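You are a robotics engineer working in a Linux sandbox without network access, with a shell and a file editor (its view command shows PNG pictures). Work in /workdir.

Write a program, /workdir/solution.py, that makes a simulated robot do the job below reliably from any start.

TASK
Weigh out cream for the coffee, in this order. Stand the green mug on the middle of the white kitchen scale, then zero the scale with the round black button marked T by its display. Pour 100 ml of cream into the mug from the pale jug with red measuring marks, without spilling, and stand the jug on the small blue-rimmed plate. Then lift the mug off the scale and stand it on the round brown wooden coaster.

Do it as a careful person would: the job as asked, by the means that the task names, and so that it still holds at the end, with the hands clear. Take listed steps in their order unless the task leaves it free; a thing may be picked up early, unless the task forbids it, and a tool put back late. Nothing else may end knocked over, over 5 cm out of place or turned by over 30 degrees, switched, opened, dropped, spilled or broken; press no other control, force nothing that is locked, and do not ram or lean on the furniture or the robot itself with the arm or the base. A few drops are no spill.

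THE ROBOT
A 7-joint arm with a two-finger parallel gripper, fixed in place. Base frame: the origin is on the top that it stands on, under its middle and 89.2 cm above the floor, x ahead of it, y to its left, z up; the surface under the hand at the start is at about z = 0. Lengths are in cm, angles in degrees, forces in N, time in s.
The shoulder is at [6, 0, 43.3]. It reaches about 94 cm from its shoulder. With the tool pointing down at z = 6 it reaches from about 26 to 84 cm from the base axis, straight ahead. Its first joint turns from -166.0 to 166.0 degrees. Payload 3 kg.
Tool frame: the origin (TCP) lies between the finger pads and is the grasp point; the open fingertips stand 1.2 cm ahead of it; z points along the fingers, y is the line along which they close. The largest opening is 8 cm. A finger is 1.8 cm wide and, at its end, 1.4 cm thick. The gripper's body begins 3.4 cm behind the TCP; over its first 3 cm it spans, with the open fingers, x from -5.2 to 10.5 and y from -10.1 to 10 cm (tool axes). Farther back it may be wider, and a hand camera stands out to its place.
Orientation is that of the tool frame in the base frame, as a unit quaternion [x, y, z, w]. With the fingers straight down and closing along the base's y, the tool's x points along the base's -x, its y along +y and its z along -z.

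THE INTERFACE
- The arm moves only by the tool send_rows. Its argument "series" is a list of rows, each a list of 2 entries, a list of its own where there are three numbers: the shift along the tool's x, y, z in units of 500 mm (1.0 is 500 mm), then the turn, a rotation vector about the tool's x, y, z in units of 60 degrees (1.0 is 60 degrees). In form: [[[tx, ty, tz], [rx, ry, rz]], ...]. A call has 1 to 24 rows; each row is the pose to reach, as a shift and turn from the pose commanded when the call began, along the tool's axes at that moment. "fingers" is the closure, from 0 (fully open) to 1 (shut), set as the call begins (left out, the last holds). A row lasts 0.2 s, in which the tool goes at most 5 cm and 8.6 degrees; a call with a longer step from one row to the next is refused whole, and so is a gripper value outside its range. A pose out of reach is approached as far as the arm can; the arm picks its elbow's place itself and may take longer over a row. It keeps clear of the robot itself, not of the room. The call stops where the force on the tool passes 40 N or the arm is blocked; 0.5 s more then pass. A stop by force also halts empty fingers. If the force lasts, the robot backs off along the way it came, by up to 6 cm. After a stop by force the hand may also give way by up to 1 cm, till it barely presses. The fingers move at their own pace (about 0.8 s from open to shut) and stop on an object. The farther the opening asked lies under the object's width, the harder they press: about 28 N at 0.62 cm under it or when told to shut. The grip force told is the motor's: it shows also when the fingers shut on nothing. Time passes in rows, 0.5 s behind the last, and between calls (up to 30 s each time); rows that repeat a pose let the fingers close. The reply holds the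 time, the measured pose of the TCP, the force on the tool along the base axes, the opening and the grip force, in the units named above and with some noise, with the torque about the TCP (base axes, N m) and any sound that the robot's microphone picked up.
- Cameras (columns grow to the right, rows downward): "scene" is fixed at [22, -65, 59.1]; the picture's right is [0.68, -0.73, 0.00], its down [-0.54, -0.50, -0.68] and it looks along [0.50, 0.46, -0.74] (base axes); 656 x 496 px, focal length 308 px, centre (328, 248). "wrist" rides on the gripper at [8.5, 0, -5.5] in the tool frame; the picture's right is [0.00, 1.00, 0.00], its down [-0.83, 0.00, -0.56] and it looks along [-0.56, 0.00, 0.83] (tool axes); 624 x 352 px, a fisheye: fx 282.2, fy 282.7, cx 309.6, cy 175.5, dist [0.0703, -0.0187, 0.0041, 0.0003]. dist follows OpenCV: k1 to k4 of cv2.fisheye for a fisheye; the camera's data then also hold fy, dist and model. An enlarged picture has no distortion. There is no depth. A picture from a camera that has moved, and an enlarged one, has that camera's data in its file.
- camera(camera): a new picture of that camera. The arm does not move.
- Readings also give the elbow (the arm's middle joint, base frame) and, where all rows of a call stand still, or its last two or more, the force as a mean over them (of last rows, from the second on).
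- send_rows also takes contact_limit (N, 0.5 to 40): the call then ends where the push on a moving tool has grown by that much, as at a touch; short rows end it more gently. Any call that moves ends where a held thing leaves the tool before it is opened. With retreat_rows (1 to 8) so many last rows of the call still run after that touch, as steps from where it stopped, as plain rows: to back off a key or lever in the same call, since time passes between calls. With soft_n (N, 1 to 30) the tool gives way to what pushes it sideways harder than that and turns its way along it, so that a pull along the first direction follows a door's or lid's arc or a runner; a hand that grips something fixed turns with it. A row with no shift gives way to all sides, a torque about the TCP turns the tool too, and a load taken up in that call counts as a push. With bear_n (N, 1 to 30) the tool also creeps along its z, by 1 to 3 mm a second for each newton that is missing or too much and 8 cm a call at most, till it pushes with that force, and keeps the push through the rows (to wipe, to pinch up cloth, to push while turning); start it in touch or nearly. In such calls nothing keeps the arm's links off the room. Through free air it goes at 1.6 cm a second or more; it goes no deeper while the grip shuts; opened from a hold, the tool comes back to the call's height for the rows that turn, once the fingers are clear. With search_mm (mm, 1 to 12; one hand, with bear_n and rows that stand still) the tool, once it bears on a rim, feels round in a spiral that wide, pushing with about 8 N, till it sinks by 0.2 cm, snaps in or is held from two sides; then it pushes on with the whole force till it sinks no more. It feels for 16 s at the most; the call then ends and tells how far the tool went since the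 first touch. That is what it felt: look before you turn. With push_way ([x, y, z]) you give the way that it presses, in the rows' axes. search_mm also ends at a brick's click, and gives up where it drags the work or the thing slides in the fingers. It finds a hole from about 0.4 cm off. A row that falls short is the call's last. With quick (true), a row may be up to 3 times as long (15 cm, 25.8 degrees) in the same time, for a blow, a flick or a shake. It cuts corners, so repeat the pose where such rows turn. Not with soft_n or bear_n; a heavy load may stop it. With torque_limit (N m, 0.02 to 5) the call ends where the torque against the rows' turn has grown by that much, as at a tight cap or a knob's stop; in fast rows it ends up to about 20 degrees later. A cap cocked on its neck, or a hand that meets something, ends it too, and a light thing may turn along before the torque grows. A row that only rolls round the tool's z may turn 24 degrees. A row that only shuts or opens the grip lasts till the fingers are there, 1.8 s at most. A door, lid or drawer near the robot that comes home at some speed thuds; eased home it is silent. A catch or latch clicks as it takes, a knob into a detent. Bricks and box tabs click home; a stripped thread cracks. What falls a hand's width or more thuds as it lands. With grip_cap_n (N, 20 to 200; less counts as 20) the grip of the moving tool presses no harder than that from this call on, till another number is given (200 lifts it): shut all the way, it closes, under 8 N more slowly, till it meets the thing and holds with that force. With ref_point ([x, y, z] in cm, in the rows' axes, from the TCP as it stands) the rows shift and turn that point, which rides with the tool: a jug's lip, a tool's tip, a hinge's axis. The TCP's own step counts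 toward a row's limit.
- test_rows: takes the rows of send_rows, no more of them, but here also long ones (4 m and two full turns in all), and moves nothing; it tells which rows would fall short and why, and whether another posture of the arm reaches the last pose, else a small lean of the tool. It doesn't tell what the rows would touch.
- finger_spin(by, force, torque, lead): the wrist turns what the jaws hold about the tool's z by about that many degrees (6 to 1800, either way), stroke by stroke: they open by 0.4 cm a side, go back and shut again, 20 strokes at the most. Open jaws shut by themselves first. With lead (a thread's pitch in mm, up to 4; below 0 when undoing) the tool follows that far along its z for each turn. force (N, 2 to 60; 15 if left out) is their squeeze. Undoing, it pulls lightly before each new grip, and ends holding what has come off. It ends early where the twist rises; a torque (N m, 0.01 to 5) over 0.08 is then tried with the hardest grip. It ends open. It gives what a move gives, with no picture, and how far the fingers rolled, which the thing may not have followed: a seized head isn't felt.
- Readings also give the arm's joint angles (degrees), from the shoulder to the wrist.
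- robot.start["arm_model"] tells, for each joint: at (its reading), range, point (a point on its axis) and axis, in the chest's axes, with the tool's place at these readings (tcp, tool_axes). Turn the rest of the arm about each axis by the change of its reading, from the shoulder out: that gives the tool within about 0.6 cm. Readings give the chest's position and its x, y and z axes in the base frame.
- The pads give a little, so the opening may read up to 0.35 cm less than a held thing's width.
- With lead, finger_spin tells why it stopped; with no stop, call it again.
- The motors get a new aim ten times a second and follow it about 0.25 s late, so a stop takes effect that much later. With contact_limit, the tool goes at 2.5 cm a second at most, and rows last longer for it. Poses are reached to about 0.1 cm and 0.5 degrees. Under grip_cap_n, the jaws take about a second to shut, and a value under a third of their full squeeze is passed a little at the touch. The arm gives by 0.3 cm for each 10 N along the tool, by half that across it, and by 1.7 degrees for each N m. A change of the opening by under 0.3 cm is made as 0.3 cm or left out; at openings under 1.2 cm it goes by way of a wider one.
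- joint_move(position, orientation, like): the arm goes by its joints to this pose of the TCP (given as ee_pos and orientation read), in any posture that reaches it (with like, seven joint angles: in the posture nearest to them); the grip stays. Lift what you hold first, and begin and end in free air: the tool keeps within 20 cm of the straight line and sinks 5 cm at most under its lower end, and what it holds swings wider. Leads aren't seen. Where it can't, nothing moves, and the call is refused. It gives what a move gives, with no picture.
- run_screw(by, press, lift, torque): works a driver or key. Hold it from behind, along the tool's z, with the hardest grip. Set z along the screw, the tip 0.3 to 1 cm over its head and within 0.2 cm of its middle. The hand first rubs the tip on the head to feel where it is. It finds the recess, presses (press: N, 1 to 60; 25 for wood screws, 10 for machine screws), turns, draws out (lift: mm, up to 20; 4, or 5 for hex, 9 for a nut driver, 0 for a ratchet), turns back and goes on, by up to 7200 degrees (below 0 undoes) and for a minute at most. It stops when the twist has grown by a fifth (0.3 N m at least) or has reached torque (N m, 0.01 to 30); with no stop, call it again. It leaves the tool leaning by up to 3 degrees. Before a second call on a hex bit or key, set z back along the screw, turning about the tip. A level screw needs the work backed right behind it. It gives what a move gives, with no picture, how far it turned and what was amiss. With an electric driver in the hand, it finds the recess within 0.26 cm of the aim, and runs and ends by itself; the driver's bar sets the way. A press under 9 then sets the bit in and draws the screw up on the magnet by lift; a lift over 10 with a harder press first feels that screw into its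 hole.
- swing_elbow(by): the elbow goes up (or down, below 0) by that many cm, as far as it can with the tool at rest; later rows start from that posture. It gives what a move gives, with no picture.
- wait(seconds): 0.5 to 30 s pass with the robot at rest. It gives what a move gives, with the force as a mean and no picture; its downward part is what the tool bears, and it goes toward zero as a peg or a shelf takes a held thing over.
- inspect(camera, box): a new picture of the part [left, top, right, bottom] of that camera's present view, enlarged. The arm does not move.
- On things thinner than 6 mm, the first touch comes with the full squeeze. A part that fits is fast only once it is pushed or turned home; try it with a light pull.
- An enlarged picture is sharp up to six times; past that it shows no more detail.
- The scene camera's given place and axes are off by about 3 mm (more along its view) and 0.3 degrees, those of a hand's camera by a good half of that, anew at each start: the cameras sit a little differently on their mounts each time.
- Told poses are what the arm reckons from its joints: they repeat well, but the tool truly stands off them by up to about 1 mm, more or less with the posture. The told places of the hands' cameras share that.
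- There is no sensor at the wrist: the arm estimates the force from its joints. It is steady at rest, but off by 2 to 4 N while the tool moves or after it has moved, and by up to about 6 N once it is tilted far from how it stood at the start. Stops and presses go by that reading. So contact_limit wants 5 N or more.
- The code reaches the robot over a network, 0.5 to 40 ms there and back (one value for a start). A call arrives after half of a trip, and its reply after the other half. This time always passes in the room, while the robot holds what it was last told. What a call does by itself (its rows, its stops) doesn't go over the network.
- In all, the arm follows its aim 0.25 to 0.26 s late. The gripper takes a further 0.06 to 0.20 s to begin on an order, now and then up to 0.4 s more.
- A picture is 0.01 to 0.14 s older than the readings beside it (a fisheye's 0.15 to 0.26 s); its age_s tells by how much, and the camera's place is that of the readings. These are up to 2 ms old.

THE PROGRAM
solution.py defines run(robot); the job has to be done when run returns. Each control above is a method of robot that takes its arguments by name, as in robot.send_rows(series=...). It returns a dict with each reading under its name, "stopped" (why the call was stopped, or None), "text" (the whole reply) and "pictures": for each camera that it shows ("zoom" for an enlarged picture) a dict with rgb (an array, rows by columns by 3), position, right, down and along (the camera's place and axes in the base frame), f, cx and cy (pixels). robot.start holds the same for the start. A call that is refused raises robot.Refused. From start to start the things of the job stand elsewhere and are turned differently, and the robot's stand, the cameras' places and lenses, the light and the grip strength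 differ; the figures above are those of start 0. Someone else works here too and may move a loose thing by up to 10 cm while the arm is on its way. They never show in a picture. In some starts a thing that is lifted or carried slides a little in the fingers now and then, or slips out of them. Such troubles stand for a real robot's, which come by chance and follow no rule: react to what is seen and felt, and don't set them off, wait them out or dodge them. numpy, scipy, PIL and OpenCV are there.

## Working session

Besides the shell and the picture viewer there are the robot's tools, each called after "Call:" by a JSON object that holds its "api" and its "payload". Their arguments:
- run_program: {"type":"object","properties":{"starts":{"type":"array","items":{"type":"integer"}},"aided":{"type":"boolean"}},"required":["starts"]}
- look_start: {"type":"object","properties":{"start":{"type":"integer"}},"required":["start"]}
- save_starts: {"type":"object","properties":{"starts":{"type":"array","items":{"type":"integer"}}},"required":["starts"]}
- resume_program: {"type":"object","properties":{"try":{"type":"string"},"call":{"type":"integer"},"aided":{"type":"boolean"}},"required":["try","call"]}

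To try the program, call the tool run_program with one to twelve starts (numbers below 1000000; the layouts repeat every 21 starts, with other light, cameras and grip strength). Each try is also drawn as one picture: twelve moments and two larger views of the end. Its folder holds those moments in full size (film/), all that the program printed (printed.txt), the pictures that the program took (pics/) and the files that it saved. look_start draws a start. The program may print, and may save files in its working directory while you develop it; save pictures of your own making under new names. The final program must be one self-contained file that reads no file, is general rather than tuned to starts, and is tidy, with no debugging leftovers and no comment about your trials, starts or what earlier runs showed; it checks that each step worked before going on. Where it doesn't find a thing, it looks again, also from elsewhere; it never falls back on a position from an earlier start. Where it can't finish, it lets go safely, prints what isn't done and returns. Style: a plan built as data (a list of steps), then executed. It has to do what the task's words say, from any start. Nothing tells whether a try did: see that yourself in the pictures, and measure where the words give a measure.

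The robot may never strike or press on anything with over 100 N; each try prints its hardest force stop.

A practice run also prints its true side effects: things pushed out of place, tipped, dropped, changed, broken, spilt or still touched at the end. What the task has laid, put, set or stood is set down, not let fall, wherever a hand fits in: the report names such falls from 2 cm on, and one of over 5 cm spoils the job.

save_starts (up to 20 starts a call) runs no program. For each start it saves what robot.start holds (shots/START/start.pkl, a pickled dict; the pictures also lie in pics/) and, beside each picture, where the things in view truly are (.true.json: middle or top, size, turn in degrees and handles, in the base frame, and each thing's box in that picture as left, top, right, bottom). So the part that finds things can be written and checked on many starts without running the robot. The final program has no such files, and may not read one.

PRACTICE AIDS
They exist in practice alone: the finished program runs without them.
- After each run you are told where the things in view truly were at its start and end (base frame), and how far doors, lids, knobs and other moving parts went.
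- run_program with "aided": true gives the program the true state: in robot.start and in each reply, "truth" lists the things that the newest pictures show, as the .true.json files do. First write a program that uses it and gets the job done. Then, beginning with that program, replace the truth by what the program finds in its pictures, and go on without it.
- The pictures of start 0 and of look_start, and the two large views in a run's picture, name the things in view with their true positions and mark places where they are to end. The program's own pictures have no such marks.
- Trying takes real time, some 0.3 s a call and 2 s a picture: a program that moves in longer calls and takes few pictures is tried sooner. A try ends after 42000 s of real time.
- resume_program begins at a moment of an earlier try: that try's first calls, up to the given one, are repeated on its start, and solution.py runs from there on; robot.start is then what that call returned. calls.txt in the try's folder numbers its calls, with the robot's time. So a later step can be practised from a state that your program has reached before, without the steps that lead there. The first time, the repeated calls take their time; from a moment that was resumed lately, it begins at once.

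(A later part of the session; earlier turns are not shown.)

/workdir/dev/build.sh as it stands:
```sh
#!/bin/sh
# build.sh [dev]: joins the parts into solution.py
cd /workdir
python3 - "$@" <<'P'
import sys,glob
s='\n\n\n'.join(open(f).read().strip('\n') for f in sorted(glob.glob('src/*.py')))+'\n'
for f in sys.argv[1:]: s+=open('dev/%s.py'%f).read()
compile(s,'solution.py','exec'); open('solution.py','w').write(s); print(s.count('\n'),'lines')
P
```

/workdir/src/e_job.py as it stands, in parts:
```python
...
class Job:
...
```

Call:
{"api": "run_program", "payload": {"starts": [271,275,292,296,313,317,284,286,288,289,290,291], "aided": true}}

```text
start 271: the program ran to its end; ended at 40 s after 16 calls; force stops 0; side effects: none; picture: runs/027_start271/film.png
truly, at the start (base frame, cm): green mug middle [21.4, 12.1, 4.9], turned 89.0 degrees; kitchen scale pan top [40.7, 10.1, 1.8], turned 0.0 degrees; kitchen scale tare button middle [46.2, -0.3, 1.9], slid to -0.0 (shut 0.0, open 0.2); pitcher of cream middle [69.1, 18.4, 6.0], turned 18.0 degrees; used side plate middle [81.6, -11.3, 1.0], turned -7.0 degrees; birch coaster middle [13.5, -16.4, 0.4], turned -157.0 degrees; kitchen scale middle [40.7, 8.3, 0.9], turned 0.0 degrees
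truly, at the end (base frame, cm): green mug middle [21.4, 12.1, 4.9], turned 89.0 degrees; kitchen scale pan top [40.7, 10.1, 1.8], turned 0.0 degrees; kitchen scale tare button middle [46.2, -0.3, 1.9], slid to -0.0 (shut 0.0, open 0.2); pitcher of cream middle [69.1, 18.4, 6.0], turned 18.0 degrees; used side plate middle [81.6, -11.3, 1.0], turned -7.0 degrees; birch coaster middle [13.5, -16.4, 0.4], turned -157.0 degrees
truly, parts that move: kitchen scale tare button slides from 0 (shut) to 2 (open) mm: -0 at the start, -0 to -0 on the way, -0 at the end
   real 121 s, cpu 21 s, sim 40 s, calls 16

start 275: the program ran to its end; ended at 36 s after 15 calls; force stops 0; side effects: none; picture: runs/027_start275/film.png
truly, at the start (base frame, cm): green mug middle [26.1, 29.2, 4.9], turned 148.0 degrees; kitchen scale pan top [56.0, 20.1, 1.8], turned 0.0 degrees; kitchen scale tare button middle [61.5, 9.7, 1.9], slid to -0.0 (shut 0.0, open 0.2); pitcher of cream middle [75.9, 32.8, 6.0], turned -97.0 degrees; used side plate middle [88.7, 5.6, 1.0], turned 90.0 degrees; birch coaster middle [21.2, 4.7, 0.4], turned -30.0 degrees
truly, at the end (base frame, cm): green mug middle [26.1, 29.2, 4.9], turned 148.0 degrees; kitchen scale pan top [56.0, 20.1, 1.8], turned 0.0 degrees; kitchen scale tare button middle [61.5, 9.7, 1.9], slid to -0.0 (shut 0.0, open 0.2); pitcher of cream middle [75.9, 32.8, 6.0], turned -97.0 degrees; used side plate middle [88.7, 5.6, 1.0], turned 90.0 degrees; birch coaster middle [21.2, 4.7, 0.4], turned -30.0 degrees
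truly, parts that move: kitchen scale tare button slides from 0 (shut) to 2 (open) mm: -0 at the start, -0 to -0 on the way, -0 at the end
   real 106 s, cpu 20 s, sim 36 s, calls 15

start 292: the program ran to its end; ended at 40 s after 16 calls; force stops 0; side effects: none; picture: runs/027_start292/film.png
truly, at the start (base frame, cm): green mug middle [21.4, 12.1, 4.9], turned 89.0 degrees; kitchen scale pan top [40.7, 10.1, 1.8], turned 0.0 degrees; kitchen scale tare button middle [46.2, -0.3, 1.9], slid to -0.0 (shut 0.0, open 0.2); pitcher of cream middle [69.1, 18.4, 6.0], turned 18.0 degrees; used side plate middle [81.6, -11.3, 1.0], turned -7.0 degrees; birch coaster middle [13.5, -16.4, 0.4], turned -157.0 degrees
truly, at the end (base frame, cm): green mug middle [21.4, 12.1, 4.9], turned 89.0 degrees; kitchen scale pan top [40.7, 10.1, 1.8], turned 0.0 degrees; kitchen scale tare button middle [46.2, -0.3, 1.9], slid to -0.0 (shut 0.0, open 0.2); pitcher of cream middle [69.1, 18.4, 6.0], turned 18.0 degrees; used side plate middle [81.6, -11.3, 1.0], turned -7.0 degrees; birch coaster middle [13.5, -16.4, 0.4], turned -157.0 degrees
truly, parts that move: kitchen scale tare button slides from 0 (shut) to 2 (open) mm: -0 at the start, -0 to -0 on the way, -0 at the end
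   real 119 s, cpu 20 s, sim 40 s, calls 16

start 296: the program ran to its end; ended at 37 s after 15 calls; force stops 0; side effects: none; picture: runs/027_start296/film.png
truly, at the start (base frame, cm): green mug middle [26.1, 29.2, 4.9], turned 148.0 degrees; kitchen scale pan top [56.0, 20.1, 1.8], turned 0.0 degrees; kitchen scale tare button middle [61.5, 9.7, 1.9], slid to -0.0 (shut 0.0, open 0.2); pitcher of cream middle [75.9, 32.8, 6.0], turned -97.0 degrees; used side plate middle [88.7, 5.6, 1.0], turned 90.0 degrees; birch coaster middle [21.2, 4.7, 0.4], turned -30.0 degrees
truly, at the end (base frame, cm): green mug middle [26.1, 29.2, 4.9], turned 148.0 degrees; kitchen scale pan top [56.0, 20.1, 1.8], turned 0.0 degrees; kitchen scale tare button middle [61.5, 9.7, 1.9], slid to -0.0 (shut 0.0, open 0.2); pitcher of cream middle [75.9, 32.8, 6.0], turned -97.0 degrees; used side plate middle [88.7, 5.6, 1.0], turned 90.0 degrees; birch coaster middle [21.2, 4.7, 0.4], turned -30.0 degrees
truly, parts that move: kitchen scale tare button slides from 0 (shut) to 2 (open) mm: -0 at the start, -0 to -0 on the way, -0 at the end
   real 116 s, cpu 21 s, sim 37 s, calls 15

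start 313: the program ran to its end; ended at 40 s after 16 calls; force stops 0; side effects: none; picture: runs/027_start313/film.png
truly, at the start (base frame, cm): green mug middle [21.4, 12.1, 4.9], turned 89.0 degrees; kitchen scale pan top [40.7, 10.1, 1.8], turned 0.0 degrees; kitchen scale tare button middle [46.2, -0.3, 1.9], slid to -0.0 (shut 0.0, open 0.2); pitcher of cream middle [69.1, 18.4, 6.0], turned 18.0 degrees; used side plate middle [81.6, -11.3, 1.0], turned -7.0 degrees; birch coaster middle [13.5, -16.4, 0.4], turned -157.0 degrees; kitchen scale middle [40.7, 8.3, 0.9], turned 0.0 degrees
truly, at the end (base frame, cm): green mug middle [21.4, 12.1, 4.9], turned 89.0 degrees; kitchen scale pan top [40.7, 10.1, 1.8], turned 0.0 degrees; kitchen scale tare button middle [46.2, -0.3, 1.9], slid to -0.0 (shut 0.0, open 0.2); pitcher of cream middle [69.1, 18.4, 6.0], turned 18.0 degrees; used side plate middle [81.6, -11.3, 1.0], turned -7.0 degrees; birch coaster middle [13.5, -16.4, 0.4], turned -157.0 degrees
truly, parts that move: kitchen scale tare button slides from 0 (shut) to 2 (open) mm: -0 at the start, -0 to -0 on the way, -0 at the end
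   real 121 s, cpu 21 s, sim 40 s, calls 16

start 317: the program ran to its end; ended at 35 s after 15 calls; force stops 0; side effects: none; picture: runs/027_start317/film.png
truly, at the start (base frame, cm): green mug middle [26.1, 29.2, 4.9], turned 148.0 degrees; kitchen scale pan top [56.0, 20.1, 1.8], turned 0.0 degrees; kitchen scale tare button middle [61.5, 9.7, 1.9], slid to -0.0 (shut 0.0, open 0.2); pitcher of cream middle [75.9, 32.8, 6.0], turned -97.0 degrees; used side plate middle [88.7, 5.6, 1.0], turned 90.0 degrees; birch coaster middle [21.2, 4.7, 0.4], turned -30.0 degrees; kitchen scale middle [56.0, 18.3, 0.9], turned 0.0 degrees
truly, at the end (base frame, cm): green mug middle [26.1, 29.2, 4.9], turned 148.0 degrees; kitchen scale pan top [56.0, 20.1, 1.8], turned 0.0 degrees; kitchen scale tare button middle [61.5, 9.7, 1.9], slid to -0.0 (shut 0.0, open 0.2); pitcher of cream middle [75.9, 32.8, 6.0], turned -97.0 degrees; used side plate middle [88.7, 5.6, 1.0], turned 90.0 degrees; birch coaster middle [21.2, 4.7, 0.4], turned -30.0 degrees
truly, parts that move: kitchen scale tare button slides from 0 (shut) to 2 (open) mm: -0 at the start, -0 to -0 on the way, -0 at the end
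   real 116 s, cpu 21 s, sim 35 s, calls 15

start 284: the program ran to its end; ended at 34 s after 13 calls; force stops 0; side effects: none; picture: runs/027_start284/film.png
truly, at the start (base frame, cm): green mug middle [28.2, 26.8, 4.9], turned 101.0 degrees; kitchen scale pan top [46.5, 39.5, 1.8], turned 45.0 degrees; kitchen scale tare button middle [57.7, 36.1, 1.9], slid to -0.0 (shut 0.0, open 0.2); pitcher of cream middle [60.2, 64.2, 6.0], turned -148.0 degrees; used side plate middle [77.5, 33.8, 1.0], turned -38.0 degrees; birch coaster middle [57.3, 15.8, 0.4], turned -79.0 degrees
truly, at the end (base frame, cm): green mug middle [28.2, 26.8, 4.9], turned 101.0 degrees; kitchen scale pan top [46.5, 39.5, 1.8], turned 45.0 degrees; kitchen scale tare button middle [57.7, 36.1, 1.9], slid to -0.0 (shut 0.0, open 0.2); pitcher of cream middle [60.2, 64.2, 6.0], turned -148.0 degrees; used side plate middle [77.5, 33.8, 1.0], turned -38.0 degrees; birch coaster middle [57.3, 15.8, 0.4], turned -79.0 degrees
truly, parts that move: kitchen scale tare button slides from 0 (shut) to 2 (open) mm: -0 at the start, -0 to -0 on the way, -0 at the end
   real 82 s, cpu 19 s, sim 34 s, calls 13

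start 286: the program ran to its end; ended at 32 s after 14 calls; force stops 0; side effects: none; picture: runs/027_start286/film.png
truly, at the start (base frame, cm): green mug middle [23.7, 25.1, 4.9], turned 64.0 degrees; kitchen scale pan top [46.1, 15.1, 1.8], turned 0.0 degrees; kitchen scale tare button middle [51.6, 4.7, 1.9], slid to -0.0 (shut 0.0, open 0.2); pitcher of cream middle [74.0, 27.6, 6.0], turned 179.0 degrees; used side plate middle [68.7, 4.9, 1.0], turned -93.0 degrees; birch coaster middle [22.0, 6.9, 0.4], turned -92.0 degrees
truly, at the end (base frame, cm): green mug middle [23.7, 25.1, 4.9], turned 64.0 degrees; kitchen scale pan top [46.1, 15.1, 1.8], turned 0.0 degrees; kitchen scale tare button middle [51.6, 4.7, 1.9], slid to -0.0 (shut 0.0, open 0.2); pitcher of cream middle [74.0, 27.6, 6.0], turned 179.0 degrees; used side plate middle [68.7, 4.9, 1.0], turned -93.0 degrees; birch coaster middle [22.0, 6.9, 0.4], turned -92.0 degrees
truly, parts that move: kitchen scale tare button slides from 0 (shut) to 2 (open) mm: -0 at the start, -0 to -0 on the way, -0 at the end
   real 107 s, cpu 21 s, sim 32 s, calls 14

start 288: the program ran to its end; ended at 32 s after 14 calls; force stops 0; side effects: none; picture: runs/027_start288/film.png
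truly, at the start (base frame, cm): green mug middle [18.6, 32.2, 4.9], turned -172.0 degrees; kitchen scale pan top [39.7, 20.1, 1.8], turned 0.0 degrees; kitchen scale tare button middle [45.2, 9.7, 1.9], slid to -0.0 (shut 0.0, open 0.2); pitcher of cream middle [58.9, 33.0, 6.0], turned 27.0 degrees; used side plate middle [76.7, -1.5, 1.0], turned 49.0 degrees; birch coaster middle [22.0, 12.5, 0.4], turned 76.0 degrees
truly, at the end (base frame, cm): green mug middle [18.6, 32.2, 4.9], turned -172.0 degrees; kitchen scale pan top [39.7, 20.1, 1.8], turned 0.0 degrees; kitchen scale tare button middle [45.2, 9.7, 1.9], slid to -0.0 (shut 0.0, open 0.2); pitcher of cream middle [58.9, 33.0, 6.0], turned 27.0 degrees; used side plate middle [76.7, -1.5, 1.0], turned 49.0 degrees; birch coaster middle [22.0, 12.5, 0.4], turned 76.0 degrees; kitchen scale middle [39.7, 18.3, 0.9], turned 0.0 degrees
truly, parts that move: kitchen scale tare button slides from 0 (shut) to 2 (open) mm: -0 at the start, -0 to -0 on the way, -0 at the end
   real 86 s, cpu 19 s, sim 32 s, calls 14

start 289: the program ran to its end; ended at 32 s after 14 calls; force stops 0; side effects: none; picture: runs/027_start289/film.png
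truly, at the start (base frame, cm): green mug middle [49.6, -49.6, 4.9], turned -33.0 degrees; kitchen scale pan top [36.3, -36.5, 1.8], turned 135.0 degrees; kitchen scale tare button middle [39.8, -25.2, 1.9], slid to -0.0 (shut 0.0, open 0.2); pitcher of cream middle [22.8, -22.0, 6.0], turned 115.0 degrees; used side plate middle [33.9, -3.4, 1.0], turned -146.0 degrees; birch coaster middle [63.3, -60.2, 0.4], turned 58.0 degrees; kitchen scale middle [37.6, -35.2, 0.9], turned 135.0 degrees
truly, at the end (base frame, cm): green mug middle [49.6, -49.6, 4.9], turned -33.0 degrees; kitchen scale pan top [36.3, -36.5, 1.8], turned 135.0 degrees; kitchen scale tare button middle [39.8, -25.2, 1.9], slid to -0.0 (shut 0.0, open 0.2); pitcher of cream middle [22.8, -22.0, 6.0], turned 115.0 degrees; used side plate middle [33.9, -3.4, 1.0], turned -146.0 degrees; birch coaster middle [63.3, -60.2, 0.4], turned 58.0 degrees; kitchen scale middle [37.6, -35.2, 0.9], turned 135.0 degrees
truly, parts that move: kitchen scale tare button slides from 0 (shut) to 2 (open) mm: -0 at the start, -0 to -0 on the way, -0 at the end
   real 105 s, cpu 21 s, sim 32 s, calls 14

start 290: the program ran to its end; ended at 35 s after 13 calls; force stops 0; side effects: none; picture: runs/027_start290/film.png
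truly, at the start (base frame, cm): green mug middle [44.4, -8.0, 4.9], turned 151.0 degrees; kitchen scale pan top [59.1, -30.7, 1.8], turned -45.0 degrees; kitchen scale tare button middle [55.7, -41.9, 1.9], slid to -0.0 (shut 0.0, open 0.2); pitcher of cream middle [74.5, -39.5, 6.0], turned -145.0 degrees; used side plate middle [60.1, -62.3, 1.0], turned -130.0 degrees; birch coaster middle [20.2, -24.2, 0.4], turned -121.0 degrees
truly, at the end (base frame, cm): green mug middle [44.4, -8.0, 4.9], turned 151.0 degrees; kitchen scale pan top [59.1, -30.7, 1.8], turned -45.0 degrees; kitchen scale tare button middle [55.7, -41.9, 1.9], slid to -0.0 (shut 0.0, open 0.2); pitcher of cream middle [74.5, -39.5, 6.0], turned -145.0 degrees; used side plate middle [60.1, -62.3, 1.0], turned -130.0 degrees; birch coaster middle [20.2, -24.2, 0.4], turned -121.0 degrees; kitchen scale middle [57.9, -31.9, 0.9], turned -45.0 degrees
truly, parts that move: kitchen scale tare button slides from 0 (shut) to 2 (open) mm: -0 at the start, -0 to -0 on the way, -0 at the end
   real 103 s, cpu 21 s, sim 35 s, calls 13

start 291: the program ran to its end; ended at 34 s after 14 calls; force stops 0; side effects: none; picture: runs/027_start291/film.png
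truly, at the start (base frame, cm): green mug middle [28.1, 31.7, 4.9], turned -67.0 degrees; kitchen scale pan top [51.8, 20.1, 1.8], turned 0.0 degrees; kitchen scale tare button middle [57.3, 9.7, 1.9], slid to -0.0 (shut 0.0, open 0.2); pitcher of cream middle [83.6, 29.0, 6.0], turned -178.0 degrees; used side plate middle [79.8, 9.8, 1.0], turned -167.0 degrees; birch coaster middle [25.8, 14.8, 0.4], turned 97.0 degrees; kitchen scale middle [51.8, 18.3, 0.9], turned 0.0 degrees
truly, at the end (base frame, cm): green mug middle [28.1, 31.7, 4.9], turned -67.0 degrees; kitchen scale pan top [51.8, 20.1, 1.8], turned 0.0 degrees; kitchen scale tare button middle [57.3, 9.7, 1.9], slid to -0.0 (shut 0.0, open 0.2); pitcher of cream middle [83.6, 29.0, 6.0], turned -178.0 degrees; used side plate middle [79.8, 9.8, 1.0], turned -167.0 degrees; birch coaster middle [25.8, 14.8, 0.4], turned 97.0 degrees
truly, parts that move: kitchen scale tare button slides from 0 (shut) to 2 (open) mm: -0 at the start, -0 to -0 on the way, -0 at the end
   real 106 s, cpu 21 s, sim 34 s, calls 14
```

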